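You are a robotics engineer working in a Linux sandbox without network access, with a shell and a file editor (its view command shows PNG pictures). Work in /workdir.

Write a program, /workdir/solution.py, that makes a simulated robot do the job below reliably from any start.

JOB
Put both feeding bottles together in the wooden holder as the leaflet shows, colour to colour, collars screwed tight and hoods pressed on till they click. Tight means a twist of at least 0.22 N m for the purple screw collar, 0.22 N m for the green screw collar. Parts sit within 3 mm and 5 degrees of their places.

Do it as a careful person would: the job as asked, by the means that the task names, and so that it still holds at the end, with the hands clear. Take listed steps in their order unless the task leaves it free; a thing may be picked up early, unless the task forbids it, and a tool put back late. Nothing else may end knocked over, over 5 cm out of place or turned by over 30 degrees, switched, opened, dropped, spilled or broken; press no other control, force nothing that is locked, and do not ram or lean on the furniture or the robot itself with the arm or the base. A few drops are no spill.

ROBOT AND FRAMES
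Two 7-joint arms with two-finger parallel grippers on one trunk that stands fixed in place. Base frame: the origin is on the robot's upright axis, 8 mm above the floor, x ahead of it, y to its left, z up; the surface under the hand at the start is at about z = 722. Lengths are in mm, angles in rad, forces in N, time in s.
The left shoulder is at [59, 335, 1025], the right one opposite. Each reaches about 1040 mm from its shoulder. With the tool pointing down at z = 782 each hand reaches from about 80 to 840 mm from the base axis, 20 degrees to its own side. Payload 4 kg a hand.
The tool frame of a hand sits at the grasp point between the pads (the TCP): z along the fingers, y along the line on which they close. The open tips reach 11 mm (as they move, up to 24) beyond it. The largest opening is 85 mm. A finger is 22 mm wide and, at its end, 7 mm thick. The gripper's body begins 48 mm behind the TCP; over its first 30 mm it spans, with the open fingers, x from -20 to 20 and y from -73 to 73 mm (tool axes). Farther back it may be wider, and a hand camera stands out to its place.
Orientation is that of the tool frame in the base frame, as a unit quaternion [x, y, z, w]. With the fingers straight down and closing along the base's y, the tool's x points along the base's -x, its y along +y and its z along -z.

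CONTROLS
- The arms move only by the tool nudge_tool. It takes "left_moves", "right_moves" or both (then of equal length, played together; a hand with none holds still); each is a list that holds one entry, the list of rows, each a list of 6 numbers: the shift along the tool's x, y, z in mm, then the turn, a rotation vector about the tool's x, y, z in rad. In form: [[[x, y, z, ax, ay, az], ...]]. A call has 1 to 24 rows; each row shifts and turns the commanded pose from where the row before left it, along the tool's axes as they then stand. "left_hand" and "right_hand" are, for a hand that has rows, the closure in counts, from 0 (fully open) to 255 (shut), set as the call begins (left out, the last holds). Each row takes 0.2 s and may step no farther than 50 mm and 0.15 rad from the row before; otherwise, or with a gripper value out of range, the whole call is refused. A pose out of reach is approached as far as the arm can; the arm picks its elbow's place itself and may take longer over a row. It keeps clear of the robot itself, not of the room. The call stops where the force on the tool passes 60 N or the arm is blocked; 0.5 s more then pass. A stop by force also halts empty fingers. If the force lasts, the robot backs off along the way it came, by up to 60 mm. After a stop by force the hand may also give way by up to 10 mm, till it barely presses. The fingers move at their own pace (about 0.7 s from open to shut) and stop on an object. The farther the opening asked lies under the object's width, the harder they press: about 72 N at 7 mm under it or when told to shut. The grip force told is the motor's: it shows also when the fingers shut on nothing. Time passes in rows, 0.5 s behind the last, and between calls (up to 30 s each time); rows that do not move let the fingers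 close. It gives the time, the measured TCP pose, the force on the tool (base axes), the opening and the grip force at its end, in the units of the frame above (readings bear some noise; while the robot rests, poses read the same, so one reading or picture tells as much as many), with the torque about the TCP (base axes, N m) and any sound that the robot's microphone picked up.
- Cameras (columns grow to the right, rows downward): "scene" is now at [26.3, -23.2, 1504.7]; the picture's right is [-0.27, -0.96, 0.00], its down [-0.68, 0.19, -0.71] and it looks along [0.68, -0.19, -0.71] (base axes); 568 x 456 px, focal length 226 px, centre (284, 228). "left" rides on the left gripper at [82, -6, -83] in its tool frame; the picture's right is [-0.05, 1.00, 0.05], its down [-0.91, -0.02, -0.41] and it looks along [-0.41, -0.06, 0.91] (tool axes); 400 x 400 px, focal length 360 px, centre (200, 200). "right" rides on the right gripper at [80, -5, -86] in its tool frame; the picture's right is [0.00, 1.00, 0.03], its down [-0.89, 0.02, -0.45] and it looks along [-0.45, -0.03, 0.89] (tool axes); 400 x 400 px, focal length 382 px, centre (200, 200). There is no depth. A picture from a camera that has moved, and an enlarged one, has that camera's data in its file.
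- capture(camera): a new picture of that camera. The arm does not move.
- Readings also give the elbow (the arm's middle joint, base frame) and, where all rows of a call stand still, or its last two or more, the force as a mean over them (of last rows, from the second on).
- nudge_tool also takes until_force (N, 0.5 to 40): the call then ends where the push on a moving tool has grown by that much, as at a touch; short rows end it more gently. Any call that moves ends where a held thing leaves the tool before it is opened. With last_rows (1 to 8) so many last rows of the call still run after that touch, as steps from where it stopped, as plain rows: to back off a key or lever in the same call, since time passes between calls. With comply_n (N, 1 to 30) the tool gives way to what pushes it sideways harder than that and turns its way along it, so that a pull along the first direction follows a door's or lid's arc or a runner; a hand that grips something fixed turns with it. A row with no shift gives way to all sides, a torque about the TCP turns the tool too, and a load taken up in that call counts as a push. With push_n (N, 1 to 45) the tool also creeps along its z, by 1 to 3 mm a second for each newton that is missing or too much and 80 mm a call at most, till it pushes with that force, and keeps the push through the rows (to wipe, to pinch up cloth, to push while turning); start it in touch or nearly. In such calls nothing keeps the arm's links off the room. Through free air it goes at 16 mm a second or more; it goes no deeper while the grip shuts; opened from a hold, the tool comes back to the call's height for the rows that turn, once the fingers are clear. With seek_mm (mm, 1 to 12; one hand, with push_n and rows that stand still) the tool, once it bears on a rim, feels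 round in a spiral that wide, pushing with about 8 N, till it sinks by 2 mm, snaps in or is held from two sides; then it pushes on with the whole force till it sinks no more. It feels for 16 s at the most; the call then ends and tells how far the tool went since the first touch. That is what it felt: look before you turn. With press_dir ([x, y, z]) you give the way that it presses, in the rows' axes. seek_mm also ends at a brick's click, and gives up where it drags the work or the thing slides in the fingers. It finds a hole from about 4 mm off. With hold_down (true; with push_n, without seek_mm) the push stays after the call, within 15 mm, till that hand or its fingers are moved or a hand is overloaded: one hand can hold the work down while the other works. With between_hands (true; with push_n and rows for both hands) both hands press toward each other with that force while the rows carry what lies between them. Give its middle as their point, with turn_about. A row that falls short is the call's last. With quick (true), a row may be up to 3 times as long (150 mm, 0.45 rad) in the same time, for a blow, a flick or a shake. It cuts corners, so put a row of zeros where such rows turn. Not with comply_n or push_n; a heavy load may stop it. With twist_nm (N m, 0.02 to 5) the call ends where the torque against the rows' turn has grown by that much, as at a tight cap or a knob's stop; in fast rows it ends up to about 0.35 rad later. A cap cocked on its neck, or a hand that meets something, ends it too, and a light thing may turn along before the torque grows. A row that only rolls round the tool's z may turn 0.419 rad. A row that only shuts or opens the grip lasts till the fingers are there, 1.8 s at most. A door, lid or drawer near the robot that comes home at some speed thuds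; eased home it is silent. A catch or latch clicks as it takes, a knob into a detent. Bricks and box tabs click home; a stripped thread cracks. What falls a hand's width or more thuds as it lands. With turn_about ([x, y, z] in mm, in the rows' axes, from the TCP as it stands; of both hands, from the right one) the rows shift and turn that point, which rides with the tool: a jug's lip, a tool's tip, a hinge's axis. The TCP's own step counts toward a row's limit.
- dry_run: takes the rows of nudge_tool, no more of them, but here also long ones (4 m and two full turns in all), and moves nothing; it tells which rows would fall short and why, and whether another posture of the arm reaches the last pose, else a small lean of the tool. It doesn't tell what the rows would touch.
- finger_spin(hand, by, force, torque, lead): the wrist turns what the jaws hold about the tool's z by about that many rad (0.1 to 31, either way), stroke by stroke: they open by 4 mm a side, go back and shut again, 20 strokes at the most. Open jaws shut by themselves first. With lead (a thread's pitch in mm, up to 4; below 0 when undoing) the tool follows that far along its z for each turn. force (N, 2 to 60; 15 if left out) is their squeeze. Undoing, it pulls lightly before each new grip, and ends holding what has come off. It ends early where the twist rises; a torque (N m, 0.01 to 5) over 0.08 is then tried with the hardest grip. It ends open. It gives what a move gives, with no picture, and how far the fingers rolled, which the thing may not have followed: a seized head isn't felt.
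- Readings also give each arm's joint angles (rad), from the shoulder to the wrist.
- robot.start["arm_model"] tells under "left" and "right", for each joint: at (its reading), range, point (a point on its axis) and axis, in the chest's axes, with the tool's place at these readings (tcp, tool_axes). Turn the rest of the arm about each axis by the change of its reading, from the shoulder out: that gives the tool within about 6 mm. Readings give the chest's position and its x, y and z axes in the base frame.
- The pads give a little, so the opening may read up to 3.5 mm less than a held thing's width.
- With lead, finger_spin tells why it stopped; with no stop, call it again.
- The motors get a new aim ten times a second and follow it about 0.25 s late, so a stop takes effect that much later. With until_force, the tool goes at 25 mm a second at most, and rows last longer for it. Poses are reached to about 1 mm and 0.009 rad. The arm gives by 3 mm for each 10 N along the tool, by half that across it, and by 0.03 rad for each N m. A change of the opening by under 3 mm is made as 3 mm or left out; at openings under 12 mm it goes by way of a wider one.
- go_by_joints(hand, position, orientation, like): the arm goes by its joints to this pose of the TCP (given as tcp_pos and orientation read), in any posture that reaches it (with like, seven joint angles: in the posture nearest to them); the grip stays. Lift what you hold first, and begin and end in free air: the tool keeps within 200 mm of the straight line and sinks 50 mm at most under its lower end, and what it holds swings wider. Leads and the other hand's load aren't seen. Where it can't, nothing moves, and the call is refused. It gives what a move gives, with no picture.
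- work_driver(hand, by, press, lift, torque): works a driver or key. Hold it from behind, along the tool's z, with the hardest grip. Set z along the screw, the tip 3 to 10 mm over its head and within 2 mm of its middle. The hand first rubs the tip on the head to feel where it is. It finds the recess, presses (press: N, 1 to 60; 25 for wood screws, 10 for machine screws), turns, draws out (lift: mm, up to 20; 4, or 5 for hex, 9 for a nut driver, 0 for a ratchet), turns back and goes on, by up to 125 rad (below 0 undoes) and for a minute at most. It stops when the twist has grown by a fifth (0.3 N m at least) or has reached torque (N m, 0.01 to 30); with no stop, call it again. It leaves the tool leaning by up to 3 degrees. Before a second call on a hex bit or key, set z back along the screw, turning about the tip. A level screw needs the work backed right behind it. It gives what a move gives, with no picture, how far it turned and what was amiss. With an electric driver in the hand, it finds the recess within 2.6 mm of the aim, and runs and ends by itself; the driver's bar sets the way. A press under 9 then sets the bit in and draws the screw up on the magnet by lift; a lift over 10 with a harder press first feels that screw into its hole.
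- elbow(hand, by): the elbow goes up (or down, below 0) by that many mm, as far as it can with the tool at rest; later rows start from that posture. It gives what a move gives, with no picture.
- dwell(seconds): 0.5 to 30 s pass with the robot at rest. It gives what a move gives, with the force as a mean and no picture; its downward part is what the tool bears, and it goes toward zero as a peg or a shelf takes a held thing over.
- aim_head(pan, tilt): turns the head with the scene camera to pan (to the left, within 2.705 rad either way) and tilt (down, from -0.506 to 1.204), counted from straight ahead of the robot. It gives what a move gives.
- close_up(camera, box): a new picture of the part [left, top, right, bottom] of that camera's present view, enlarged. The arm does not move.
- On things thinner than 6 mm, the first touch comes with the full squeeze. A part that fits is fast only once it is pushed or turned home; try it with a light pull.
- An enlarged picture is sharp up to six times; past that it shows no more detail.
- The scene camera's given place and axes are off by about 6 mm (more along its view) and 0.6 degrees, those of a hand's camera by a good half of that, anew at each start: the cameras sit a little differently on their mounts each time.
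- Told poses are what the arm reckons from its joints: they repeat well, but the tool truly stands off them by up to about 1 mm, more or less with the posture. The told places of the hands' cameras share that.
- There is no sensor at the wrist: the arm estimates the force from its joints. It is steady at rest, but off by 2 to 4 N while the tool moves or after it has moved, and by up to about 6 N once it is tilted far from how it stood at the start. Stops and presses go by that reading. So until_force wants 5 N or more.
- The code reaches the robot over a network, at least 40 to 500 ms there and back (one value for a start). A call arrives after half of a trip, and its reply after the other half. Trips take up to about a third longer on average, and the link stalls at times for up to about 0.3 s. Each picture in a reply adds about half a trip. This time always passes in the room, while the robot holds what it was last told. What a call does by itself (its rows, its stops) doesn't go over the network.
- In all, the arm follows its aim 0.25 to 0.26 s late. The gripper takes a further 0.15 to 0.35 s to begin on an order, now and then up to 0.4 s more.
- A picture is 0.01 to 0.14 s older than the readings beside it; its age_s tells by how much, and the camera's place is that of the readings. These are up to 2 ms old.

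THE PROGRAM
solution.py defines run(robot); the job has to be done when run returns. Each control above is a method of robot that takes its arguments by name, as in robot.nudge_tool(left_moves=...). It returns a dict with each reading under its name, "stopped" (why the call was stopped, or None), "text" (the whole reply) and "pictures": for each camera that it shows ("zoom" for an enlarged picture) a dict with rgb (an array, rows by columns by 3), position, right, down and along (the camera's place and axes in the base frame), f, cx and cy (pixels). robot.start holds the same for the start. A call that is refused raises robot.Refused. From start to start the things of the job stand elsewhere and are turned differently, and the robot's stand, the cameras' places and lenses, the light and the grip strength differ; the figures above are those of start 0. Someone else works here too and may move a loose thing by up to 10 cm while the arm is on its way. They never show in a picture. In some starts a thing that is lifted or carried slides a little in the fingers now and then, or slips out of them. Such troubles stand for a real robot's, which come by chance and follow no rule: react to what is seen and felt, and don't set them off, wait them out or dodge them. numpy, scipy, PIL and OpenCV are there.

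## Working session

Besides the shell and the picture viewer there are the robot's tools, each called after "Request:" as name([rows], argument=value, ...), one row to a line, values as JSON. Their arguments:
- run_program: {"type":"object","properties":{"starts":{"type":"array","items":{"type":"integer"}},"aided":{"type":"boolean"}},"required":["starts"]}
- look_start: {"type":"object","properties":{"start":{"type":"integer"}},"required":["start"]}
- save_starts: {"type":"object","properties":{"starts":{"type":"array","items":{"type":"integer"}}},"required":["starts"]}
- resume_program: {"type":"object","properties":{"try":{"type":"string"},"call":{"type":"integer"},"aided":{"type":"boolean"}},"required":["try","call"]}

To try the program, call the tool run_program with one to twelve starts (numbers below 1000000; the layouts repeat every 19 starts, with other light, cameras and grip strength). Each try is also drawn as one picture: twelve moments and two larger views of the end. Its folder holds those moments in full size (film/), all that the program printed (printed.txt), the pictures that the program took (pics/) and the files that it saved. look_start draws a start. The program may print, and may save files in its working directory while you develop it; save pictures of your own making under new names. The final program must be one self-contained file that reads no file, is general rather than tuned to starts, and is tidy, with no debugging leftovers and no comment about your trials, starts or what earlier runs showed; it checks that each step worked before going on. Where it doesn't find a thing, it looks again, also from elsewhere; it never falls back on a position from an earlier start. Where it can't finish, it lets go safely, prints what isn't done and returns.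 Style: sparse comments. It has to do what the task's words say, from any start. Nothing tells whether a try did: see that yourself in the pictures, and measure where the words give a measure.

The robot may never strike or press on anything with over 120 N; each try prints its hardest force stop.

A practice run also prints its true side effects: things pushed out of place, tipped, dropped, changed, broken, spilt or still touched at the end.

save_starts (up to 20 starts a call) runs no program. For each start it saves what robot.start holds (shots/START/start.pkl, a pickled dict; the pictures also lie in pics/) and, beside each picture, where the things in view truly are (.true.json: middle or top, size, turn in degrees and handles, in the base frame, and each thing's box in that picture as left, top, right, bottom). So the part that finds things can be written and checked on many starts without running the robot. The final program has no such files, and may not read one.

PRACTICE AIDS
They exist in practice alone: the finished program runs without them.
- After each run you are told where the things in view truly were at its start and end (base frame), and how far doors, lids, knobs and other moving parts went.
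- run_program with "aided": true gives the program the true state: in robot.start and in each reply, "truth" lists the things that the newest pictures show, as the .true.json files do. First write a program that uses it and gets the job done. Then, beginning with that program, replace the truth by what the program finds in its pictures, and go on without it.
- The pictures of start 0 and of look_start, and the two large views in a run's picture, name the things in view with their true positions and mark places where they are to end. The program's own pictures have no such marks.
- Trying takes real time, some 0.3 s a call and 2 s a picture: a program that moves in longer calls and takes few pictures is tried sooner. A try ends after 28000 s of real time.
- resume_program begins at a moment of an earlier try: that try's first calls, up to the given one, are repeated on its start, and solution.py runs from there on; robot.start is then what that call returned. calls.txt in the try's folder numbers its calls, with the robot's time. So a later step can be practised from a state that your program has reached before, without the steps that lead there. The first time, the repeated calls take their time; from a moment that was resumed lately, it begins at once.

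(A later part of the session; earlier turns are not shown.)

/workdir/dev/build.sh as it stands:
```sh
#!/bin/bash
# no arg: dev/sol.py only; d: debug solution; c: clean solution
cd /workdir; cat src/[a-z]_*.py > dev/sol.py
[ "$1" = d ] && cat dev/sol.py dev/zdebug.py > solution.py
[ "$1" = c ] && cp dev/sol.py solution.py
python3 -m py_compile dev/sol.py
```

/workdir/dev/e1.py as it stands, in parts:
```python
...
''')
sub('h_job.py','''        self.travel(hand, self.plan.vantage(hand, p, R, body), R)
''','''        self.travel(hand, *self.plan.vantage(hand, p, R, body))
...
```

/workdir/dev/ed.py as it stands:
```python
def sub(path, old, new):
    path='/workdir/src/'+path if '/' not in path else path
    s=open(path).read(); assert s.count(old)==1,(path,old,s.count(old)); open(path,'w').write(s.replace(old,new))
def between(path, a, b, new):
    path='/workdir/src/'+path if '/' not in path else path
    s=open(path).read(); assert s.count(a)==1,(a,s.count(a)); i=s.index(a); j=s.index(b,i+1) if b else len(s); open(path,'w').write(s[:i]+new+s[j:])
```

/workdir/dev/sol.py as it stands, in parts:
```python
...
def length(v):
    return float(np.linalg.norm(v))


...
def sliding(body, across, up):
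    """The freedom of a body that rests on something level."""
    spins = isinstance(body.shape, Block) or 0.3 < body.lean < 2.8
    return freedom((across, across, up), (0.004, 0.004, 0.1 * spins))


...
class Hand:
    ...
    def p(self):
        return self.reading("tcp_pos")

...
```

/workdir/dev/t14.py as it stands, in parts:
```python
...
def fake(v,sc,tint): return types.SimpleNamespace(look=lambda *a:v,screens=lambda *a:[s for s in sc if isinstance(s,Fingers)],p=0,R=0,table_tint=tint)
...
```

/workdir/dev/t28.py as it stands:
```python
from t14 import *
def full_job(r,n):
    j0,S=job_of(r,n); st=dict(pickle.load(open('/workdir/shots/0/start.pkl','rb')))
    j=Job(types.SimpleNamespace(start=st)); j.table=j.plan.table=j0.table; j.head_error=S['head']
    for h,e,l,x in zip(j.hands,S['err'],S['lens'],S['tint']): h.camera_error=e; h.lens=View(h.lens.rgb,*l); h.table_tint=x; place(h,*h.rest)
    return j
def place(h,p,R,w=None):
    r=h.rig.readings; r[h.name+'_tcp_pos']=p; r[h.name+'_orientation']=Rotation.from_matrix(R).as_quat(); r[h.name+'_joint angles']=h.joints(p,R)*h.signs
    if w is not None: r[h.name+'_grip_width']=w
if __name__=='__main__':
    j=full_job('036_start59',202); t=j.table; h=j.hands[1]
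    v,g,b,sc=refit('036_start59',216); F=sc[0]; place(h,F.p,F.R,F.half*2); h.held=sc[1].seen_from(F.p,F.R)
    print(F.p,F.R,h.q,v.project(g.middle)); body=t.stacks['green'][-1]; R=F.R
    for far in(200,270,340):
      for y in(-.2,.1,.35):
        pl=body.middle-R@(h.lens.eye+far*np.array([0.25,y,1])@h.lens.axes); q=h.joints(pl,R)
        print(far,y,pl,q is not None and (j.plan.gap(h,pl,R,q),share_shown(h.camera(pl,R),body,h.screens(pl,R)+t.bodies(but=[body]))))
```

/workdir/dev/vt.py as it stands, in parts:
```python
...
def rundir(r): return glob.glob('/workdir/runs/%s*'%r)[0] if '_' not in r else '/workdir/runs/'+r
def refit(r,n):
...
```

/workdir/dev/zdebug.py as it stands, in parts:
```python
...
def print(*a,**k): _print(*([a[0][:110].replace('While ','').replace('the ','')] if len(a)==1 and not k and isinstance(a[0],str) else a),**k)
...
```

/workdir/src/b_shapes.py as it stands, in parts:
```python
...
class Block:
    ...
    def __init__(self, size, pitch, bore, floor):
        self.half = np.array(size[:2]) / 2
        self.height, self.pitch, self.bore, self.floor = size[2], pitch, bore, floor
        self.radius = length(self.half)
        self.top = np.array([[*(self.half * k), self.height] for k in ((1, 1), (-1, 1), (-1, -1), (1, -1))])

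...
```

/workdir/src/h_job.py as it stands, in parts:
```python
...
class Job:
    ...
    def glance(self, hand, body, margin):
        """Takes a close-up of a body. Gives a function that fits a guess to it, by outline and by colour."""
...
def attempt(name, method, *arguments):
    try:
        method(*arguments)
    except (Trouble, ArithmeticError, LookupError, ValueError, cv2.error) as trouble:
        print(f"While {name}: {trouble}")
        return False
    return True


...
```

Request:
run_program(starts=[59,42,45,38,41,60], aided=true)

```text
start 59: the program crashed; ended at 125 s after 47 calls; force stops 0; side effects: fb bottle0 is still touched; picture: runs/037_start59/film.png
truly, at the start (base frame, mm): bottle holder middle [701.0, -307.0, 751.0], turned 97.0 degrees; purple feeding bottle middle [500.0, 247.0, 791.0], turned -92.0 degrees; vent insert middle [783.0, 171.0, 743.0], turned 25.0 degrees; vent tube middle [708.0, 346.0, 786.0], turned 176.0 degrees; latex teat middle [537.0, -115.0, 755.0], turned 6.0 degrees; green feeding bottle middle [583.0, -537.0, 791.0], turned 170.0 degrees; vent insert middle [510.0, -38.0, 743.0], turned -46.0 degrees; vent tube middle [707.0, 300.0, 786.0], turned -128.0 degrees; latex teat middle [631.0, -78.0, 755.0], turned -176.0 degrees; purple screw collar middle [628.0, 14.0, 743.0], turned 172.0 degrees; purple bottle hood middle [566.0, 258.0, 759.0], turned 109.0 degrees; green screw collar middle [466.0, -257.0, 743.0], turned -172.0 degrees; green bottle hood middle [676.0, 204.0, 759.0], turned -51.0 degrees; tube stand middle [707.0, 323.0, 751.0], turned -92.0 degrees
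truly, at the end (base frame, mm): bottle holder middle [701.0, -307.0, 751.0], turned 97.0 degrees; purple feeding bottle middle [500.0, 247.0, 791.0], turned -92.0 degrees; vent insert middle [783.0, 171.0, 743.0], turned 25.0 degrees; vent tube middle [708.0, 346.0, 786.0], turned 176.0 degrees; latex teat middle [537.0, -115.0, 755.0], turned 6.0 degrees; green feeding bottle middle [669.0, -316.0, 881.0], turned -175.0 degrees; vent insert middle [510.0, -38.0, 743.0], turned -46.0 degrees; vent tube middle [707.0, 300.0, 786.0], turned -128.0 degrees; latex teat middle [631.0, -78.0, 755.0], turned -176.0 degrees; purple screw collar middle [628.0, 14.0, 743.0], turned 172.0 degrees; purple bottle hood middle [566.0, 258.0, 759.0], turned 109.0 degrees; green screw collar middle [466.0, -257.0, 743.0], turned -172.0 degrees; green bottle hood middle [676.0, 204.0, 759.0], turned -51.0 degrees; leaflet middle [958.0, -52.0, 864.0], turned -106.0 degrees; glasses case middle [977.0, -602.0, 755.0], turned -142.0 degrees
real 93 cpu 14
Traceback (most recent call last):
  File "solution.py", line 2090, in run
    try: _run(robot)
         ~~~~^^^^^^^
  File "solution.py", line 2010, in run
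    Job(robot).run()
    ~~~~~~~~~~~~~~^^
  File "solution.py", line 1993, in run
    upset = not attempt(name, method, *arguments)
                ~~~~~~~^^^^^^^^^^^^^^^^^^^^^^^^^^
  File "solution.py", line 2002, in attempt
    method(*arguments)
    ~~~~~~^^^^^^^^^^^^
  File "solution.py", line 2060, in g
    try: r=f(self,*a,**k)
           ~^^^^^^^^^^^^^
  File "solution.py", line 1850, in add
    return self.put_on(hand, colour)
           ~~~~~~~~~~~^^^^^^^^^^^^^^
  File "solution.py", line 2060, in g
    try: r=f(self,*a,**k)
           ~^^^^^^^^^^^^^
  File "solution.py", line 1754, in put_on
    self.examine_fixed(hand, colour)
    ~~~~~~~~~~~~~~~~~~^^^^^^^^^^^^^^
  File "solution.py", line 1638, in examine_fixed
    seen = self.glance(hand, body, 16)(body, sliding(body, 3, 0.7), 14, tries=4)
  File "solution.py", line 1587, in match
    if seen.bottom < self.table.z or (guess.bottom < self.table.z + 2 and abs(free[2]).max() < 1):
       ^^^^^^^^^^^
  File "solution.py", line 273, in bottom
    r, z = self.shape.profile.T * self.scale
           ^^^^^^^^^^^^^^^^^^
AttributeError: 'Block' object has no attribute 'profile'

start 42: the program crashed; ended at 131 s after 46 calls; force stops 0; side effects: fb bottle1 is still touched; picture: runs/037_start42/film.png
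truly, at the start (base frame, mm): bottle holder middle [688.0, -16.0, 756.0], turned 12.0 degrees; purple feeding bottle middle [550.0, 350.0, 797.0], turned 112.0 degrees; vent insert middle [776.0, 202.0, 748.0], turned 18.0 degrees; vent tube middle [668.0, 181.0, 792.0], turned -78.0 degrees; latex teat middle [715.0, 343.0, 760.0], turned 41.0 degrees; green feeding bottle middle [619.0, -260.0, 797.0], turned 9.0 degrees; vent insert middle [669.0, -153.0, 748.0], turned 37.0 degrees; vent tube middle [703.0, 147.0, 792.0], turned -9.0 degrees; latex teat middle [576.0, 250.0, 760.0], turned -83.0 degrees; purple screw collar middle [639.0, -371.0, 747.0], turned -122.0 degrees; purple bottle hood middle [515.0, -193.0, 764.0], turned 128.0 degrees; green screw collar middle [488.0, 103.0, 747.0], turned -151.0 degrees; green bottle hood middle [721.0, -267.0, 764.0], turned -157.0 degrees; tube stand middle [685.0, 164.0, 756.0], turned -44.0 degrees
truly, at the end (base frame, mm): bottle holder middle [688.0, -16.0, 756.0], turned 12.0 degrees; purple feeding bottle middle [619.0, 35.0, 895.0], turned 37.0 degrees; vent insert middle [776.0, 202.0, 748.0], turned 18.0 degrees; vent tube middle [668.0, 181.0, 792.0], turned -78.0 degrees; latex teat middle [715.0, 343.0, 760.0], turned 41.0 degrees; green feeding bottle middle [619.0, -260.0, 797.0], turned 9.0 degrees; vent insert middle [669.0, -153.0, 748.0], turned 37.0 degrees; vent tube middle [703.0, 147.0, 792.0], turned -9.0 degrees; latex teat middle [576.0, 250.0, 760.0], turned -83.0 degrees; purple screw collar middle [639.0, -371.0, 747.0], turned -122.0 degrees; purple bottle hood middle [515.0, -193.0, 764.0], turned 128.0 degrees; green screw collar middle [488.0, 103.0, 747.0], turned -151.0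 degrees; green bottle hood middle [721.0, -267.0, 764.0], turned -157.0 degrees; tube stand middle [685.0, 164.0, 756.0], turned -44.0 degrees; leaflet middle [981.0, 0.0, 881.0], turned -84.0 degrees
real 102 cpu 15
Traceback (most recent call last):
  File "solution.py", line 2090, in run
    try: _run(robot)
         ~~~~^^^^^^^
  File "solution.py", line 2010, in run
    Job(robot).run()
    ~~~~~~~~~~~~~~^^
  File "solution.py", line 1993, in run
    upset = not attempt(name, method, *arguments)
                ~~~~~~~^^^^^^^^^^^^^^^^^^^^^^^^^^
  File "solution.py", line 2002, in attempt
    method(*arguments)
    ~~~~~~^^^^^^^^^^^^
  File "solution.py", line 2060, in g
    try: r=f(self,*a,**k)
           ~^^^^^^^^^^^^^
  File "solution.py", line 1850, in add
    return self.put_on(hand, colour)
           ~~~~~~~~~~~^^^^^^^^^^^^^^
  File "solution.py", line 2060, in g
    try: r=f(self,*a,**k)
           ~^^^^^^^^^^^^^
  File "solution.py", line 1754, in put_on
    self.examine_fixed(hand, colour)
    ~~~~~~~~~~~~~~~~~~^^^^^^^^^^^^^^
  File "solution.py", line 1638, in examine_fixed
    seen = self.glance(hand, body, 16)(body, sliding(body, 3, 0.7), 14, tries=4)
  File "solution.py", line 1587, in match
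    if seen.bottom < self.table.z or (guess.bottom < self.table.z + 2 and abs(free[2]).max() < 1):
       ^^^^^^^^^^^
  File "solution.py", line 273, in bottom
    r, z = self.shape.profile.T * self.scale
           ^^^^^^^^^^^^^^^^^^
AttributeError: 'Block' object has no attribute 'profile'

start 45: the program crashed; ended at 128 s after 46 calls; force stops 0; side effects: fb bottle1 is still touched; picture: runs/037_start45/film.png
truly, at the start (base frame, mm): bottle holder middle [710.0, -30.0, 748.0], turned 74.0 degrees; purple feeding bottle middle [620.0, -275.0, 792.0], turned -118.0 degrees; vent insert middle [652.0, -529.0, 739.0], turned 89.0 degrees; vent tube middle [703.0, 216.0, 787.0], turned 163.0 degrees; latex teat middle [538.0, -273.0, 753.0], turned -83.0 degrees; green feeding bottle middle [874.0, 154.0, 792.0], turned -2.0 degrees; vent insert middle [525.0, -404.0, 739.0], turned -24.0 degrees; vent tube middle [698.0, 163.0, 787.0], turned 150.0 degrees; latex teat middle [482.0, -206.0, 753.0], turned -178.0 degrees; purple screw collar middle [790.0, -219.0, 739.0], turned -127.0 degrees; purple bottle hood middle [623.0, 65.0, 757.0], turned -27.0 degrees; green screw collar middle [530.0, 162.0, 739.0], turned 133.0 degrees; green bottle hood middle [486.0, -522.0, 757.0], turned -72.0 degrees; tube stand middle [700.0, 190.0, 748.0], turned -95.0 degrees
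truly, at the end (base frame, mm): bottle holder middle [710.0, -30.0, 748.0], turned 74.0 degrees; purple feeding bottle middle [627.0, 22.0, 965.0], turned -73.0 degrees; vent insert middle [652.0, -529.0, 739.0], turned 89.0 degrees; vent tube middle [703.0, 216.0, 787.0], turned 163.0 degrees; latex teat middle [538.0, -273.0, 753.0], turned -83.0 degrees; green feeding bottle middle [874.0, 154.0, 792.0], turned -2.0 degrees; vent insert middle [525.0, -404.0, 739.0], turned -24.0 degrees; vent tube middle [698.0, 163.0, 787.0], turned 150.0 degrees; latex teat middle [482.0, -206.0, 753.0], turned -178.0 degrees; purple screw collar middle [790.0, -219.0, 739.0], turned -127.0 degrees; purple bottle hood middle [623.0, 65.0, 757.0], turned -27.0 degrees; green screw collar middle [530.0, 162.0, 739.0], turned 133.0 degrees; green bottle hood middle [486.0, -522.0, 757.0], turned -72.0 degrees; tube stand middle [700.0, 190.0, 748.0], turned -95.0 degrees; leaflet middle [984.0, -151.0, 852.0], turned -101.0 degrees
real 94 cpu 14
Traceback (most recent call last):
  File "solution.py", line 2090, in run
    try: _run(robot)
         ~~~~^^^^^^^
  File "solution.py", line 2010, in run
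    Job(robot).run()
    ~~~~~~~~~~~~~~^^
  File "solution.py", line 1993, in run
    upset = not attempt(name, method, *arguments)
                ~~~~~~~^^^^^^^^^^^^^^^^^^^^^^^^^^
  File "solution.py", line 2002, in attempt
    method(*arguments)
    ~~~~~~^^^^^^^^^^^^
  File "solution.py", line 2060, in g
    try: r=f(self,*a,**k)
           ~^^^^^^^^^^^^^
  File "solution.py", line 1850, in add
    return self.put_on(hand, colour)
           ~~~~~~~~~~~^^^^^^^^^^^^^^
  File "solution.py", line 2060, in g
    try: r=f(self,*a,**k)
           ~^^^^^^^^^^^^^
  File "solution.py", line 1754, in put_on
    self.examine_fixed(hand, colour)
    ~~~~~~~~~~~~~~~~~~^^^^^^^^^^^^^^
  File "solution.py", line 1638, in examine_fixed
    seen = self.glance(hand, body, 16)(body, sliding(body, 3, 0.7), 14, tries=4)
  File "solution.py", line 1587, in match
    if seen.bottom < self.table.z or (guess.bottom < self.table.z + 2 and abs(free[2]).max() < 1):
       ^^^^^^^^^^^
  File "solution.py", line 273, in bottom
    r, z = self.shape.profile.T * self.scale
           ^^^^^^^^^^^^^^^^^^
AttributeError: 'Block' object has no attribute 'profile'

start 38: the program crashed; ended at 120 s after 43 calls; force stops 0; side effects: fb bottle1 is still touched; picture: runs/037_start38/film.png
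truly, at the start (base frame, mm): bottle holder middle [661.0, -291.0, 740.0], turned -108.0 degrees; purple feeding bottle middle [708.0, -120.0, 781.0], turned -160.0 degrees; vent tube middle [711.0, 200.0, 776.0], turned -41.0 degrees; latex teat middle [582.0, -2.0, 745.0], turned -78.0 degrees; green feeding bottle middle [604.0, 222.0, 781.0], turned -10.0 degrees; vent insert middle [531.0, -200.0, 732.0], turned 100.0 degrees; vent tube middle [703.0, 153.0, 776.0], turned 67.0 degrees; latex teat middle [690.0, -6.0, 745.0], turned -16.0 degrees; purple screw collar middle [535.0, 230.0, 732.0], turned -81.0 degrees; purple bottle hood middle [526.0, -506.0, 748.0], turned 28.0 degrees; green screw collar middle [581.0, 115.0, 732.0], turned 89.0 degrees; green bottle hood middle [493.0, 96.0, 748.0], turned -167.0 degrees; tube stand middle [707.0, 177.0, 740.0], turned -99.0 degrees
truly, at the end (base frame, mm): bottle holder middle [661.0, -291.0, 740.0], turned -108.0 degrees; purple feeding bottle middle [643.0, -198.0, 886.0], turned 170.0 degrees; vent insert middle [692.0, -547.0, 732.0], turned -44.0 degrees; vent tube middle [711.0, 200.0, 776.0], turned -41.0 degrees; latex teat middle [582.0, -2.0, 745.0], turned -78.0 degrees; green feeding bottle middle [604.0, 222.0, 781.0], turned -10.0 degrees; vent insert middle [531.0, -200.0, 732.0], turned 100.0 degrees; vent tube middle [703.0, 153.0, 776.0], turned 67.0 degrees; latex teat middle [690.0, -6.0, 745.0], turned -16.0 degrees; purple screw collar middle [535.0, 230.0, 732.0], turned -81.0 degrees; purple bottle hood middle [526.0, -506.0, 748.0], turned 28.0 degrees; green screw collar middle [581.0, 115.0, 732.0], turned 89.0 degrees; green bottle hood middle [493.0, 96.0, 748.0],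 turned -167.0 degrees; leaflet middle [957.0, -227.0, 855.0], turned -77.0 degrees; tube stand middle [707.0, 177.0, 740.0], turned -99.0 degrees
real 93 cpu 15
Traceback (most recent call last):
  File "solution.py", line 2090, in run
    try: _run(robot)
         ~~~~^^^^^^^
  File "solution.py", line 2010, in run
    Job(robot).run()
    ~~~~~~~~~~~~~~^^
  File "solution.py", line 1993, in run
    upset = not attempt(name, method, *arguments)
                ~~~~~~~^^^^^^^^^^^^^^^^^^^^^^^^^^
  File "solution.py", line 2002, in attempt
    method(*arguments)
    ~~~~~~^^^^^^^^^^^^
  File "solution.py", line 2060, in g
    try: r=f(self,*a,**k)
           ~^^^^^^^^^^^^^
  File "solution.py", line 1850, in add
    return self.put_on(hand, colour)
           ~~~~~~~~~~~^^^^^^^^^^^^^^
  File "solution.py", line 2060, in g
    try: r=f(self,*a,**k)
           ~^^^^^^^^^^^^^
  File "solution.py", line 1754, in put_on
    self.examine_fixed(hand, colour)
    ~~~~~~~~~~~~~~~~~~^^^^^^^^^^^^^^
  File "solution.py", line 1638, in examine_fixed
    seen = self.glance(hand, body, 16)(body, sliding(body, 3, 0.7), 14, tries=4)
  File "solution.py", line 1587, in match
    if seen.bottom < self.table.z or (guess.bottom < self.table.z + 2 and abs(free[2]).max() < 1):
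       ^^^^^^^^^^^
  File "solution.py", line 273, in bottom
    r, z = self.shape.profile.T * self.scale
           ^^^^^^^^^^^^^^^^^^
AttributeError: 'Block' object has no attribute 'profile'

start 41: the program crashed; ended at 114 s after 43 calls; force stops 0; side effects: fb bottle0 is still touched; picture: runs/037_start41/film.png
truly, at the start (base frame, mm): bottle holder middle [540.0, -209.0, 749.0], turned -89.0 degrees; purple feeding bottle middle [439.0, -144.0, 795.0], turned 158.0 degrees; vent insert middle [392.0, -377.0, 740.0], turned -158.0 degrees; vent tube middle [770.0, 190.0, 790.0], turned -157.0 degrees; latex teat middle [693.0, -280.0, 754.0], turned -55.0 degrees; green feeding bottle middle [388.0, -501.0, 795.0], turned -64.0 degrees; vent insert middle [384.0, -299.0, 740.0], turned 84.0 degrees; vent tube middle [795.0, 142.0, 790.0], turned 108.0 degrees; latex teat middle [647.0, -508.0, 754.0], turned 162.0 degrees; purple screw collar middle [558.0, 230.0, 740.0], turned -94.0 degrees; purple bottle hood middle [476.0, 56.0, 758.0], turned -102.0 degrees; green screw collar middle [703.0, -98.0, 740.0], turned 72.0 degrees; green bottle hood middle [636.0, 43.0, 758.0], turned -101.0 degrees; leaflet middle [891.0, -153.0, 857.0], turned -104.0 degrees
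truly, at the end (base frame, mm): bottle holder middle [540.0, -209.0, 749.0], turned -89.0 degrees; purple feeding bottle middle [439.0, -144.0, 795.0], turned 158.0 degrees; vent insert middle [392.0, -377.0, 740.0], turned -158.0 degrees; vent tube middle [770.0, 190.0, 790.0], turned -157.0 degrees; green feeding bottle middle [517.0, -242.0, 891.0], turned -18.0 degrees; vent insert middle [384.0, -299.0, 740.0], turned 84.0 degrees; vent tube middle [795.0, 142.0, 790.0], turned 108.0 degrees; latex teat middle [647.0, -508.0, 754.0], turned 162.0 degrees; purple screw collar middle [558.0, 230.0, 740.0], turned -94.0 degrees; purple bottle hood middle [476.0, 56.0, 758.0], turned -102.0 degrees; green screw collar middle [703.0, -98.0, 740.0], turned 72.0 degrees; green bottle hood middle [636.0, 43.0, 758.0], turned -101.0 degrees; leaflet middle [891.0, -153.0, 857.0], turned -104.0 degrees
real 88 cpu 14
Traceback (most recent call last):
  File "solution.py", line 2090, in run
    try: _run(robot)
         ~~~~^^^^^^^
  File "solution.py", line 2010, in run
    Job(robot).run()
    ~~~~~~~~~~~~~~^^
  File "solution.py", line 1993, in run
    upset = not attempt(name, method, *arguments)
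                ~~~~~~~^^^^^^^^^^^^^^^^^^^^^^^^^^
  File "solution.py", line 2002, in attempt
    method(*arguments)
    ~~~~~~^^^^^^^^^^^^
  File "solution.py", line 2060, in g
    try: r=f(self,*a,**k)
           ~^^^^^^^^^^^^^
  File "solution.py", line 1850, in add
    return self.put_on(hand, colour)
           ~~~~~~~~~~~^^^^^^^^^^^^^^
  File "solution.py", line 2060, in g
    try: r=f(self,*a,**k)
           ~^^^^^^^^^^^^^
  File "solution.py", line 1754, in put_on
    self.examine_fixed(hand, colour)
    ~~~~~~~~~~~~~~~~~~^^^^^^^^^^^^^^
  File "solution.py", line 1638, in examine_fixed
    seen = self.glance(hand, body, 16)(body, sliding(body, 3, 0.7), 14, tries=4)
  File "solution.py", line 1587, in match
    if seen.bottom < self.table.z or (guess.bottom < self.table.z + 2 and abs(free[2]).max() < 1):
       ^^^^^^^^^^^
  File "solution.py", line 273, in bottom
    r, z = self.shape.profile.T * self.scale
           ^^^^^^^^^^^^^^^^^^
AttributeError: 'Block' object has no attribute 'profile'

start 60: the program crashed; ended at 162 s after 67 calls; force stops 0; side effects: fb bottle0 is still touched; picture: runs/037_start60/film.png
truly, at the start (base frame, mm): bottle holder middle [540.0, -209.0, 749.0], turned -89.0 degrees; purple feeding bottle middle [439.0, -144.0, 795.0], turned 158.0 degrees; vent insert middle [392.0, -377.0, 740.0], turned -158.0 degrees; vent tube middle [770.0, 190.0, 790.0], turned -157.0 degrees; latex teat middle [693.0, -280.0, 754.0], turned -55.0 degrees; green feeding bottle middle [388.0, -501.0, 795.0], turned -64.0 degrees; vent insert middle [384.0, -299.0, 740.0], turned 84.0 degrees; vent tube middle [795.0, 142.0, 790.0], turned 108.0 degrees; latex teat middle [647.0, -508.0, 754.0], turned 162.0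 degrees; purple screw collar middle [558.0, 230.0, 740.0], turned -94.0 degrees; purple bottle hood middle [476.0, 56.0, 758.0], turned -102.0 degrees; green screw collar middle [703.0, -98.0, 740.0], turned 72.0 degrees; green bottle hood middle [636.0, 43.0, 758.0], turned -101.0 degrees; tube stand middle [783.0, 166.0, 749.0], turned -63.0 degrees
truly, at the end (base frame, mm): bottle holder middle [540.0, -209.0, 749.0], turned -89.0 degrees; purple feeding bottle middle [439.0, -144.0, 795.0], turned 158.0 degrees; vent insert middle [392.0, -377.0, 740.0], turned -158.0 degrees; vent tube middle [770.0, 190.0, 790.0], turned -157.0 degrees; green feeding bottle middle [518.0, -242.0, 890.0], turned -31.0 degrees; vent insert middle [384.0, -299.0, 740.0], turned 84.0 degrees; vent tube middle [795.0, 142.0, 790.0], turned 108.0 degrees; latex teat middle [647.0, -508.0, 754.0], turned 162.0 degrees; purple screw collar middle [558.0, 230.0, 740.0], turned -94.0 degrees; purple bottle hood middle [476.0, 56.0, 758.0], turned -102.0 degrees; green screw collar middle [703.0, -98.0, 740.0], turned 72.0 degrees; green bottle hood middle [636.0, 43.0, 758.0], turned -101.0 degrees; leaflet middle [891.0, -153.0, 857.0], turned -104.0 degrees
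placing green bottle: bottle did not come up with hand
real 122 cpu 17
Traceback (most recent call last):
  File "solution.py", line 2090, in run
    try: _run(robot)
         ~~~~^^^^^^^
  File "solution.py", line 2010, in run
    Job(robot).run()
    ~~~~~~~~~~~~~~^^
  File "solution.py", line 1993, in run
    upset = not attempt(name, method, *arguments)
                ~~~~~~~^^^^^^^^^^^^^^^^^^^^^^^^^^
  File "solution.py", line 2002, in attempt
    method(*arguments)
    ~~~~~~^^^^^^^^^^^^
  File "solution.py", line 2060, in g
    try: r=f(self,*a,**k)
           ~^^^^^^^^^^^^^
  File "solution.py", line 1850, in add
    return self.put_on(hand, colour)
           ~~~~~~~~~~~^^^^^^^^^^^^^^
  File "solution.py", line 2060, in g
    try: r=f(self,*a,**k)
           ~^^^^^^^^^^^^^
  File "solution.py", line 1754, in put_on
    self.examine_fixed(hand, colour)
    ~~~~~~~~~~~~~~~~~~^^^^^^^^^^^^^^
  File "solution.py", line 1638, in examine_fixed
    seen = self.glance(hand, body, 16)(body, sliding(body, 3, 0.7), 14, tries=4)
  File "solution.py", line 1587, in match
    if seen.bottom < self.table.z or (guess.bottom < self.table.z + 2 and abs(free[2]).max() < 1):
       ^^^^^^^^^^^
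  File "solution.py", line 273, in bottom
    r, z = self.shape.profile.T * self.scale
           ^^^^^^^^^^^^^^^^^^
AttributeError: 'Block' object has no attribute 'profile'
```

```bash
cd /workdir/dev && cat > /tmp/e.py <<'E'
from ed import *
sub('b_shapes.py','''        self.radius = length(self.half)
''','''        self.radius, self.profile = length(self.half), np.array([[0, 0], [0, self.height]])
''')
sub('h_job.py','''    except (Trouble, ArithmeticError, LookupError, ValueError, cv2.error) as trouble:''','''    except Exception as trouble:''')
E
PYTHONPATH=. python3 /tmp/e.py && ./build.sh && ./build.sh d && cat > t30.py <<'E'
from t28 import *
import re
for r in ('036_start59','036_start39','036_start43'):
  fs=sorted(glob.glob(rundir(r)+'/f*_holder.png'))
  for f in fs:
    n=int(re.search(r'f(\d+)_',f.split('/')[-1]).group(1))
    j=full_job(r,n); t=j.table; h=j.hands[1]
    v,g,b,sc=refit(r,n); t.holder=g
    s=j.glance(fake(v,sc,h.table_tint),g,16)(g,sliding(g,3,.7),14,tries=4); print(r,n,s.score,s.p-b.p,b.p[2]-t.z)
E
python3 t30.py; sed -n 80,100p zdebug.py
```

```text
036_start59 45 0.6540698413844089 [ 0.06 -0.01  0.17] -1.1672134627166315
036_start59 69 0.7709882332030292 [0. 0. 0.] -0.46527205005202177
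036_start39 65 0.6753537478939644 [ 0.03  0.01 -0.01] -0.9831321449250936
036_start39 93 0.7432959878527023 [ 0.01 -0.03 -0.02] -0.005004602829899341
036_start43 47 0.740708083244349 [0. 0. 0.] -0.505493147088373
036_start43 72 0.7060482519785534 [ 0.01  0.01 -0.03] 0.4697248760575121
    try: _run(robot)
    finally: flush_fit(); print('real %.0f cpu %.0f'%(time.time()-t0,time.process_time()-c0))
```

Request:
run_program(starts=[59,42,45,38,41,60], aided=true)

```text
start 59: the program ran to its end; ended at 1442 s after 835 calls; force stops 0; side effects: none; picture: runs/038_start59/film.png
truly, at the start (base frame, mm): bottle holder middle [701.0, -307.0, 751.0], turned 97.0 degrees; purple feeding bottle middle [500.0, 247.0, 791.0], turned -92.0 degrees; vent insert middle [783.0, 171.0, 743.0], turned 25.0 degrees; vent tube middle [708.0, 346.0, 786.0], turned 176.0 degrees; latex teat middle [537.0, -115.0, 755.0], turned 6.0 degrees; green feeding bottle middle [583.0, -537.0, 791.0], turned 170.0 degrees; vent insert middle [510.0, -38.0, 743.0], turned -46.0 degrees; vent tube middle [707.0, 300.0, 786.0], turned -128.0 degrees; latex teat middle [631.0, -78.0, 755.0], turned -176.0 degrees; purple screw collar middle [628.0, 14.0, 743.0], turned 172.0 degrees; purple bottle hood middle [566.0, 258.0, 759.0], turned 109.0 degrees; green screw collar middle [466.0, -257.0, 743.0], turned -172.0 degrees; green bottle hood middle [676.0, 204.0, 759.0], turned -51.0 degrees; tube stand middle [707.0, 323.0, 751.0], turned -92.0 degrees
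truly, at the end (base frame, mm): bottle holder middle [701.0, -307.0, 751.0], turned 97.0 degrees; purple feeding bottle middle [696.0, -260.0, 800.0], turned -170.0 degrees; vent insert middle [696.0, -261.0, 859.0], turned -116.0 degrees; vent tube middle [695.0, -261.0, 831.0], turned 45.0 degrees; green feeding bottle middle [707.0, -353.0, 800.0], turned -179.0 degrees; vent insert middle [707.0, -353.0, 859.0], turned 13.0 degrees; vent tube middle [707.0, -353.0, 831.0], turned -83.0 degrees; latex teat middle [696.0, -260.0, 880.0], turned 58.0 degrees; purple screw collar middle [696.0, -260.0, 854.0], turned 88.0 degrees; purple bottle hood middle [696.0, -260.0, 882.0], turned 63.0 degrees; green bottle hood middle [707.0, -353.0, 882.0], turned -97.0 degrees
placing insert of purple bottle: insert is not where it was seen
placing green collar: right hand was stopped on its way
Both bottles are put together.
real 2435 cpu 71

start 42: the program ran to its end; ended at 1124 s after 624 calls; force stops 0; side effects: none; picture: runs/038_start42/film.png
truly, at the start (base frame, mm): bottle holder middle [688.0, -16.0, 756.0], turned 12.0 degrees; purple feeding bottle middle [550.0, 350.0, 797.0], turned 112.0 degrees; vent insert middle [776.0, 202.0, 748.0], turned 18.0 degrees; vent tube middle [668.0, 181.0, 792.0], turned -78.0 degrees; latex teat middle [715.0, 343.0, 760.0], turned 41.0 degrees; green feeding bottle middle [619.0, -260.0, 797.0], turned 9.0 degrees; vent insert middle [669.0, -153.0, 748.0], turned 37.0 degrees; vent tube middle [703.0, 147.0, 792.0], turned -9.0 degrees; latex teat middle [576.0, 250.0, 760.0], turned -83.0 degrees; purple screw collar middle [639.0, -371.0, 747.0], turned -122.0 degrees; purple bottle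 hood middle [515.0, -193.0, 764.0], turned 128.0 degrees; green screw collar middle [488.0, 103.0, 747.0], turned -151.0 degrees; green bottle hood middle [721.0, -267.0, 764.0], turned -157.0 degrees; tube stand middle [685.0, 164.0, 756.0], turned -44.0 degrees
truly, at the end (base frame, mm): bottle holder middle [687.0, -16.0, 756.0], turned 12.0 degrees; purple feeding bottle middle [735.0, -6.0, 807.0], turned 34.0 degrees; vent insert middle [735.0, -5.0, 868.0], turned -12.0 degrees; vent tube middle [734.0, -5.0, 839.0], turned -67.0 degrees; latex teat middle [734.0, -6.0, 891.0], turned 13.0 degrees; green feeding bottle middle [640.0, -26.0, 807.0], turned 37.0 degrees; vent insert middle [640.0, -26.0, 868.0], turned 44.0 degrees; vent tube middle [640.0, -26.0, 839.0], turned -40.0 degrees; latex teat middle [641.0, -26.0, 891.0], turned -108.0 degrees; purple screw collar middle [735.0, -6.0, 864.0], turned -174.0 degrees; purple bottle hood middle [735.0, -6.0, 893.0], turned 144.0 degrees; green screw collar middle [640.0, -26.0, 864.0], turned 142.0 degrees; green bottle hood middle [640.0, -26.0, 893.0], turned -128.0 degrees
placing tube of purple bottle: tube is not where it was seen
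Both bottles are put together.
real 1632 cpu 59

start 45: the program ran to its end; ended at 1167 s after 628 calls; force stops 0; side effects: none; picture: runs/038_start45/film.png
truly, at the start (base frame, mm): bottle holder middle [710.0, -30.0, 748.0], turned 74.0 degrees; purple feeding bottle middle [620.0, -275.0, 792.0], turned -118.0 degrees; vent insert middle [652.0, -529.0, 739.0], turned 89.0 degrees; vent tube middle [703.0, 216.0, 787.0], turned 163.0 degrees; latex teat middle [538.0, -273.0, 753.0], turned -83.0 degrees; green feeding bottle middle [874.0, 154.0, 792.0], turned -2.0 degrees; vent insert middle [525.0, -404.0, 739.0], turned -24.0 degrees; vent tube middle [698.0, 163.0, 787.0], turned 150.0 degrees; latex teat middle [482.0, -206.0, 753.0], turned -178.0 degrees; purple screw collar middle [790.0, -219.0, 739.0], turned -127.0 degrees; purple bottle hood middle [623.0, 65.0, 757.0], turned -27.0 degrees; green screw collar middle [530.0, 162.0, 739.0], turned 133.0 degrees; green bottle hood middle [486.0, -522.0, 757.0], turned -72.0 degrees; tube stand middle [700.0, 190.0, 748.0], turned -95.0 degrees
truly, at the end (base frame, mm): bottle holder middle [709.0, -28.0, 748.0], turned 75.0 degrees; purple feeding bottle middle [722.0, 23.0, 803.0], turned -78.0 degrees; vent tube middle [722.0, 22.0, 838.0], turned 154.0 degrees; green feeding bottle middle [695.0, -80.0, 803.0], turned -7.0 degrees; vent tube middle [696.0, -80.0, 837.0], turned 115.0 degrees; purple screw collar middle [722.0, 23.0, 864.0], turned 93.0 degrees; purple bottle hood middle [722.0, 23.0, 895.0], turned -14.0 degrees; green screw collar middle [695.0, -80.0, 864.0], turned -53.0 degrees; green bottle hood middle [695.0, -80.0, 895.0], turned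 19.0 degrees
placing teat of purple bottle: teat is not where it was seen
Both bottles are put together.
real 1608 cpu 65

start 38: the program ran to its end; ended at 970 s after 565 calls; force stops 0; side effects: none; picture: runs/038_start38/film.png
truly, at the start (base frame, mm): bottle holder middle [661.0, -291.0, 740.0], turned -108.0 degrees; purple feeding bottle middle [708.0, -120.0, 781.0], turned -160.0 degrees; vent tube middle [711.0, 200.0, 776.0], turned -41.0 degrees; latex teat middle [582.0, -2.0, 745.0], turned -78.0 degrees; green feeding bottle middle [604.0, 222.0, 781.0], turned -10.0 degrees; vent insert middle [531.0, -200.0, 732.0], turned 100.0 degrees; vent tube middle [703.0, 153.0, 776.0], turned 67.0 degrees; latex teat middle [690.0, -6.0, 745.0], turned -16.0 degrees; purple screw collar middle [535.0, 230.0, 732.0], turned -81.0 degrees; purple bottle hood middle [526.0, -506.0, 748.0], turned 28.0 degrees; green screw collar middle [581.0, 115.0, 732.0], turned 89.0 degrees; green bottle hood middle [493.0, 96.0, 748.0], turned -167.0 degrees; tube stand middle [707.0, 177.0, 740.0], turned -99.0 degrees
truly, at the end (base frame, mm): bottle holder middle [662.0, -292.0, 740.0], turned -108.0 degrees; purple feeding bottle middle [677.0, -246.0, 791.0], turned -150.0 degrees; vent tube middle [678.0, -246.0, 823.0], turned -91.0 degrees; latex teat middle [678.0, -246.0, 874.0], turned -97.0 degrees; green feeding bottle middle [648.0, -338.0, 791.0], turned -58.0 degrees; vent tube middle [647.0, -338.0, 823.0], turned 51.0 degrees; latex teat middle [647.0, -338.0, 873.0], turned -49.0 degrees; purple screw collar middle [677.0, -246.0, 847.0], turned 123.0 degrees; purple bottle hood middle [677.0, -246.0, 876.0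], turned 60.0 degrees; green screw collar middle [648.0, -338.0, 847.0], turned -80.0 degrees; green bottle hood middle [648.0, -338.0, 876.0], turned 151.0 degrees
Both bottles are put together.
real 1467 cpu 53

start 41: the program ran to its end; ended at 902 s after 519 calls; force stops 0; side effects: none; picture: runs/038_start41/film.png
truly, at the start (base frame, mm): bottle holder middle [540.0, -209.0, 749.0], turned -89.0 degrees; purple feeding bottle middle [439.0, -144.0, 795.0], turned 158.0 degrees; vent insert middle [392.0, -377.0, 740.0], turned -158.0 degrees; vent tube middle [770.0, 190.0, 790.0], turned -157.0 degrees; latex teat middle [693.0, -280.0, 754.0], turned -55.0 degrees; green feeding bottle middle [388.0, -501.0, 795.0], turned -64.0 degrees; vent insert middle [384.0, -299.0, 740.0], turned 84.0 degrees; vent tube middle [795.0, 142.0, 790.0], turned 108.0 degrees; latex teat middle [647.0, -508.0, 754.0], turned 162.0 degrees; purple screw collar middle [558.0, 230.0, 740.0], turned -94.0 degrees; purple bottle hood middle [476.0, 56.0, 758.0], turned -102.0 degrees; green screw collar middle [703.0, -98.0, 740.0], turned 72.0 degrees; green bottle hood middle [636.0, 43.0, 758.0], turned -101.0 degrees; leaflet middle [891.0, -153.0, 857.0], turned -104.0 degrees
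truly, at the end (base frame, mm): bottle holder middle [540.0, -209.0, 749.0], turned -89.0 degrees; purple feeding bottle middle [539.0, -156.0, 806.0], turned 142.0 degrees; vent tube middle [539.0, -156.0, 841.0], turned 171.0 degrees; green feeding bottle middle [541.0, -263.0, 806.0], turned -22.0 degrees; vent tube middle [541.0, -264.0, 841.0], turned 77.0 degrees; purple screw collar middle [539.0, -156.0, 868.0], turned -168.0 degrees; purple bottle hood middle [539.0, -156.0, 900.0], turned -131.0 degrees; green screw collar middle [541.0, -263.0, 868.0], turned -33.0 degrees; green bottle hood middle [541.0, -263.0, 900.0], turned -117.0 degrees
Both bottles are put together.
real 1146 cpu 53

start 60: the program ran to its end; ended at 1336 s after 654 calls; force stops 0; side effects: none; picture: runs/038_start60/film.png
truly, at the start (base frame, mm): bottle holder middle [540.0, -209.0, 749.0], turned -89.0 degrees; purple feeding bottle middle [439.0, -144.0, 795.0], turned 158.0 degrees; vent insert middle [392.0, -377.0, 740.0], turned -158.0 degrees; vent tube middle [770.0, 190.0, 790.0], turned -157.0 degrees; latex teat middle [693.0, -280.0, 754.0], turned -55.0 degrees; green feeding bottle middle [388.0, -501.0, 795.0], turned -64.0 degrees; vent insert middle [384.0, -299.0, 740.0], turned 84.0 degrees; vent tube middle [795.0, 142.0, 790.0], turned 108.0 degrees; latex teat middle [647.0, -508.0, 754.0], turned 162.0 degrees; purple screw collar middle [558.0, 230.0, 740.0], turned -94.0 degrees; purple bottle hood middle [476.0, 56.0, 758.0], turned -102.0 degrees; green screw collar middle [703.0, -98.0, 740.0], turned 72.0 degrees; green bottle hood middle [636.0, 43.0, 758.0], turned -101.0 degrees; tube stand middle [783.0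, 166.0, 749.0], turned -63.0 degrees
truly, at the end (base frame, mm): bottle holder middle [541.0, -209.0, 749.0], turned -89.0 degrees; purple feeding bottle middle [541.0, -156.0, 806.0], turned 143.0 degrees; vent tube middle [541.0, -156.0, 841.0], turned 170.0 degrees; green feeding bottle middle [542.0, -263.0, 806.0], turned -24.0 degrees; vent tube middle [542.0, -263.0, 841.0], turned 77.0 degrees; purple screw collar middle [541.0, -156.0, 868.0], turned 157.0 degrees; purple bottle hood middle [541.0, -156.0, 900.0], turned -132.0 degrees; green screw collar middle [542.0, -263.0, 868.0], turned -52.0 degrees; green bottle hood middle [542.0, -263.0, 900.0], turned -117.0 degrees
placing insert of purple bottle: left hand was stopped on its way: stopped (left hand): 
placing green collar: right hand was stopped on its way: stopped (right hand): held thing le
placing purple collar: collar is not where it was seen
Both bottles are put together.
real 1560 cpu 96
```

```bash
cd /workdir && cat dev/sc; for s in 59 42 45 38 41 60; do echo == $s; dev/sc 038_start$s | cut -c1-170 | tail -n 40 | grep -v "^$" | grep -E "screwing|run_down|press" | head -14; done
```

```text
#!/usr/bin/env python3
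import sys,re,glob
out=''
for l in open(glob.glob('/workdir/runs/%s*/log.txt'%sys.argv[1])[0]):
    l=l.replace('array','').replace('np.float64',''); w=l.split(); N=[float(x) for x in re.findall(r'-?\d+\.?\d*',l)]
    if ' calibrate ->' in l: z,s=N[-2:]
    if ' screw ' in l and 't=' in l: on=1; out+='\n%s %s'%(w[0],w[3])
    elif ' push_home ' in l and 't=' in l: out+='\n%s push'%w[0]; on=2
    elif ' add ' in l: on=0
    elif ' recover ' in l: on=0
    elif 'on' in dir() and on:
        if 'screwing' in l: out+=' '+''.join(w[3:])
        if 'press ->' in l: out+=' %.0fN:%.1f'%(N[-2],N[-1])
        if 'TWIST' in l: out+=' %s%.2f%s'%('' if w[2]=='0.50' else 'p',N[-1],'@'+w[5] if 'row' in l else '')
        elif ' > ' in l and on==1: out+=' >'+' '.join(w[8:16])
        if 'run_down ->' in l: out+=' '+w[-1]
        if ' fit ' in l and w[2]!='bottle': out+=' [%s %.1f true %.1f]'%(w[2][:3],(N[6]-z)/s-10,(N[6]-N[-2]-z)/s-10)
print('z %.1f s %.3f'%(z,s),out)
== 59
== 42
== 45
== 38
== 41
== 60
```

```bash
cd /workdir && W=170 dev/tr 038_start59 8 30
```

```text
116 grip -> left asked 13.8 got 20.3 F 54
117 t=229 set_down left insert/[500. 0. 733.1]^0.00 R
119 fit insert 0.85 p [500.13 -0.5 773.1 ] moved [-0.19 -0.5 -0.54] lean 0.003 E[-1.88, 0.47, -0.6 ]), 0)
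121 lower -> short 1.2 off [0.01 0.28] F [0.6 -0.8 4.2]
123 t=239 pick right insert/[500. 0.4 733.1]^0.00 0.52 0
127 fit insert 0.70 p [501.23 -0.88 732.79] moved [1.2 -1.28 -0.31] lean 0.000 E[-0.77, 0.12, -0.9 ]), 0)
131 lower -> short -0.2 off [-0.73 -0.02] F [-0.4 0. 0.6]
132 fit insert 0.04 p [499.09 -6.55 732.89] moved [-2.15 -5.67 0.09] lean 0.000 E[-57.91, -4.55, -0.81]), 0)
132 TROUBLE in pick the insert is not where it was seen
--
300 t=518 add collar green
300 t=518 pick right collar/green[465.1 -261. 733.1]^0.00 0.26 0
303 fit collar 0.64 p [464.74 -257.71 732.3 ] moved [-0.37 3.32 -0.83] lean 0.000 E[-1.27, -0.71, -1.87]), 0)
307 lower -> short 0.6 off [0.28 -0.59] F [-0.1 1.8 -0.8]
308 fit collar 0.72 p [464.71 -257.58 732.19] moved [-0.02 0.13 -0.1 ] lean 0.000 E[-1.29, -0.58, -1.97]), 0)
312 grip -> right asked 36.3 got 43.1 F 68
313 t=538 put_on right green
314 > right r3 held thing left the tool; the comma [464.7, -257.4, 872.1] [-0.3, 0.8, -0.8]
314 TROUBLE in put_on the right hand was stopped on its way
```

View /workdir/runs/038_start59/film.png

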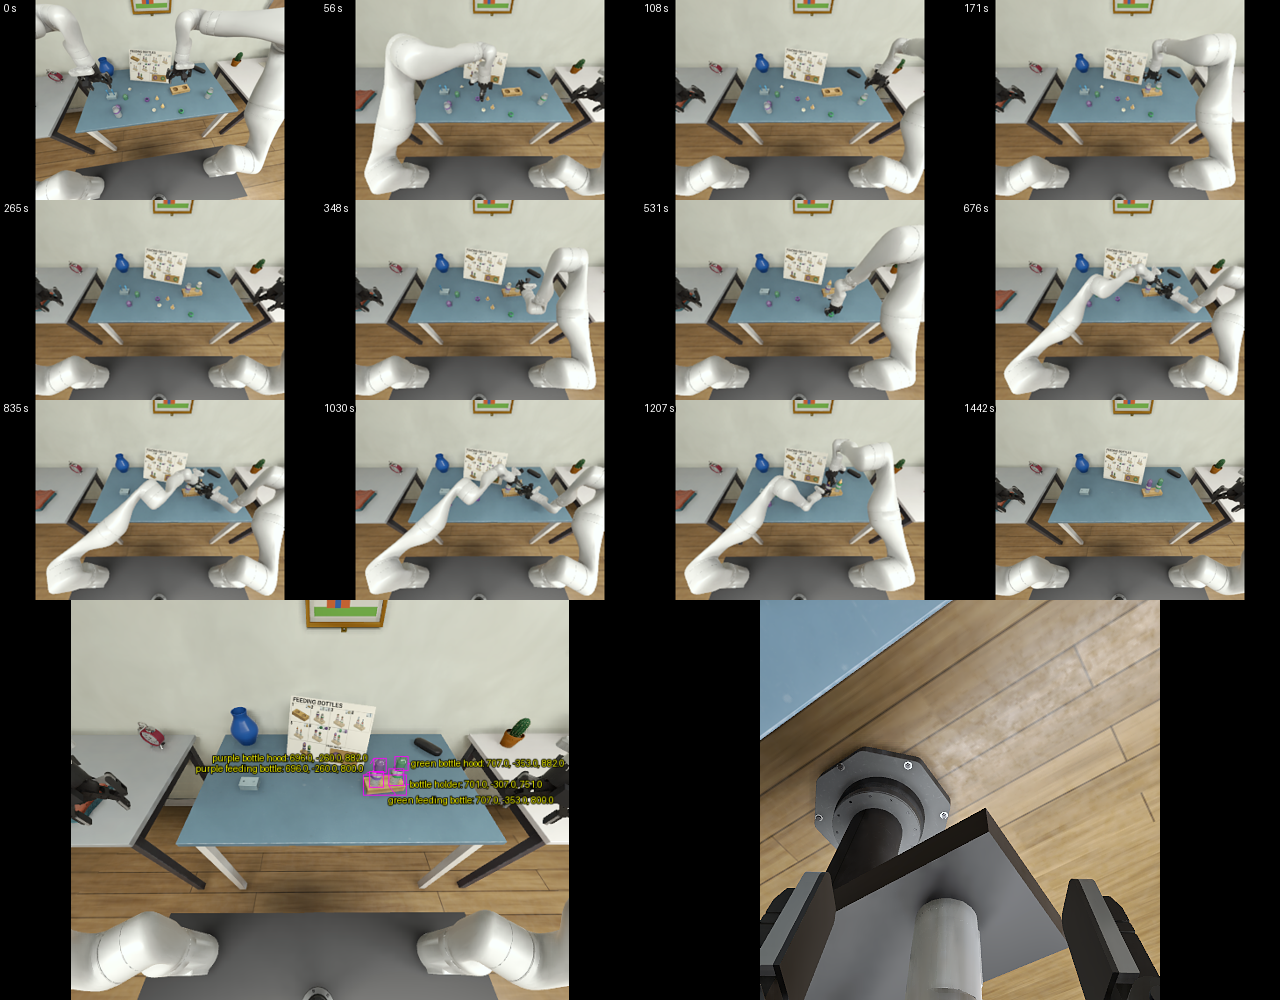

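```bash
cd /workdir && for s in 59 42 45 38 41 60; do echo == $s; dev/sc 038_start$s | sed -E 's/( -?0\.[0-9][0-9]){6,}/ .../' | cut -c1-330; done
```

```text
== 59
z 733.1 s 0.930 
250 push [tea 124.2 true 127.0] 18N:167.9 [tea 124.2 true 126.1]
290 push [tea 124.0 true 126.0] 17N:170.9 [tea 123.1 true 126.0]
351 green ((left5.370.900.26)(0.651.40)) [col 116.1 true 118.0] [col 115.1 true 118.0] ... p0.00 0.06 p-0.01 0.36 p0.38 0.27 p0.07@5 p0.07@5 True [col 108.4 true 111.5]
668 purple ((right0.2601.57)(5.501.40)) [col 115.1 true 118.0] [col 116.0 true 118.0] ... p0.07 0.10@8 p0.25@5 p0.24@5 True [col 108.6 true 111.5]
784 push [hoo 121.6 true 124.1] 45N:175.4 [hoo 118.6 true 123.0]
820 push [hoo 121.4 true 124.1] 48N:175.7 [hoo 117.9 true 123.0]
== 42
z 738.0 s 0.971 
221 push [tea 124.0 true 124.6] 18N:159.8 [tea 123.1 true 124.6]
260 push [tea 126.3 true 126.7] 20N:159.9 [tea 123.0 true 124.6]
307 purple ((right1.310.450.79)(4.711.25)) [col 117.6 true 117.5] [col 117.3 true 117.5] ...@4 p0.26@7 p0.37@5 True [col 109.3 true 110.3]
461 green ((right0.5201.57)(5.761.40)) [col 116.9 true 117.5] [col 117.0 true 117.5] ...@10 p0.27@5 p0.31@5 True [col 109.7 true 110.3]
571 push [hoo 120.4 true 123.7] 19N:174.9 [hoo 118.7 true 122.7]
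609 push [hoo 122.4 true 123.7] 41N:174.6 [hoo 119.7 true 122.7]
== 45
z 728.7 s 1.043 
173 push [ins 115.4 true 116.4] 16N:145.0 [tub 44.9 true 45.8]
256 push [tea 125.6 true 126.4] 17N:168.5 [tea 125.8 true 126.4]
292 push [tea 123.4 true 124.5] 16N:162.1 [tea 123.1 true 124.5]
334 purple ((right1.440.451.05)(4.581.10)) [col 118.0 true 118.8] [col 117.4 true 118.8] ...@7 p0.19@5 p0.29@5 True [col 109.0 true 110.2]
469 green ((right0.5201.57)(5.891.40)) [col 118.1 true 118.8] [col 117.6 true 118.8] ...@12 p0.02@4 p0.11@5 True [col 108.7 true 110.2]
581 push [hoo 120.6 true 123.4] 20N:175.8 [hoo 118.2 true 122.4]
614 push [hoo 120.9 true 123.4] 18N:174.9 [hoo 116.1 true 122.4]
== 38
z 722.8 s 0.961 
205 push [tea 123.6 true 124.3] 18N:169.1 [tea 123.4 true 124.2]
238 push [tea 123.3 true 123.2] 21N:168.7 [tea 122.7 true 123.2]
281 purple ((right0.1301.57)(5.501.40)) [col 117.8 true 118.0] [col 117.6 true 118.0] ...@8 p0.10@4 p-0.07@5 True [col 109.5 true 109.7]
397 green ((right0.5201.57)(5.891.40)) [col 117.6 true 118.0] [col 117.2 true 118.0] ...@7 p-0.01@5 p-0.09@5 True [col 108.9 true 109.7]
514 push [hoo 121.4 true 123.4] 46N:174.4 [hoo 118.4 true 122.3]
551 push [hoo 121.0 true 123.4] 24N:174.9 [hoo 118.6 true 122.3]
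== 41
z 729.4 s 1.070 
201 push [tea 123.5 true 124.5] 16N:161.0 [tea 123.6 true 124.5]
237 push [tea 123.4 true 124.5] 18N:160.4 [tea 124.4 true 124.5]
273 green ((right1.7003.14)(6.151.55)) [col 117.6 true 118.4] [col 117.2 true 118.4] ...@12 0.03@8 0.00@5 True [col 109.9 true 110.0]
371 purple ((right1.9603.14)(5.501.55)) [col 117.8 true 118.4] [col 117.8 true 118.4] ...@14 0.06@6 0.03@4 True [col 109.8 true 110.0]
466 push [hoo 121.5 true 123.3] 32N:175.5 [hoo 118.7 true 122.4]
505 push [hoo 121.5 true 123.3] 28N:175.2 [hoo 118.5 true 122.4]
== 60
z 729.2 s 1.073 
302 push [tea 123.5 true 124.3] 17N:159.3 [tea 123.1 true 124.3]
339 push [tea 123.6 true 124.4] 16N:159.4 [tea 123.5 true 124.4]
408 green ((right1.7003.14)(6.151.55)) [col 118.0 true 118.3] [col 117.4 true 118.3] ...@13 p0.05@5 p0.16@5 True [col 109.8 true 109.9]
515 purple ((right1.9603.14)(5.501.55)) [col 117.7 true 118.3] [col 117.4 true 118.3] ...@14 p-0.02@6 p0.00@5 True [col 109.0 true 109.9]
607 push [hoo 121.2 true 123.1] 26N:174.7 [hoo 118.4 true 122.2]
642 push [hoo 121.9 true 123.1] 26N:174.8 [hoo 118.7 true 122.2]
```

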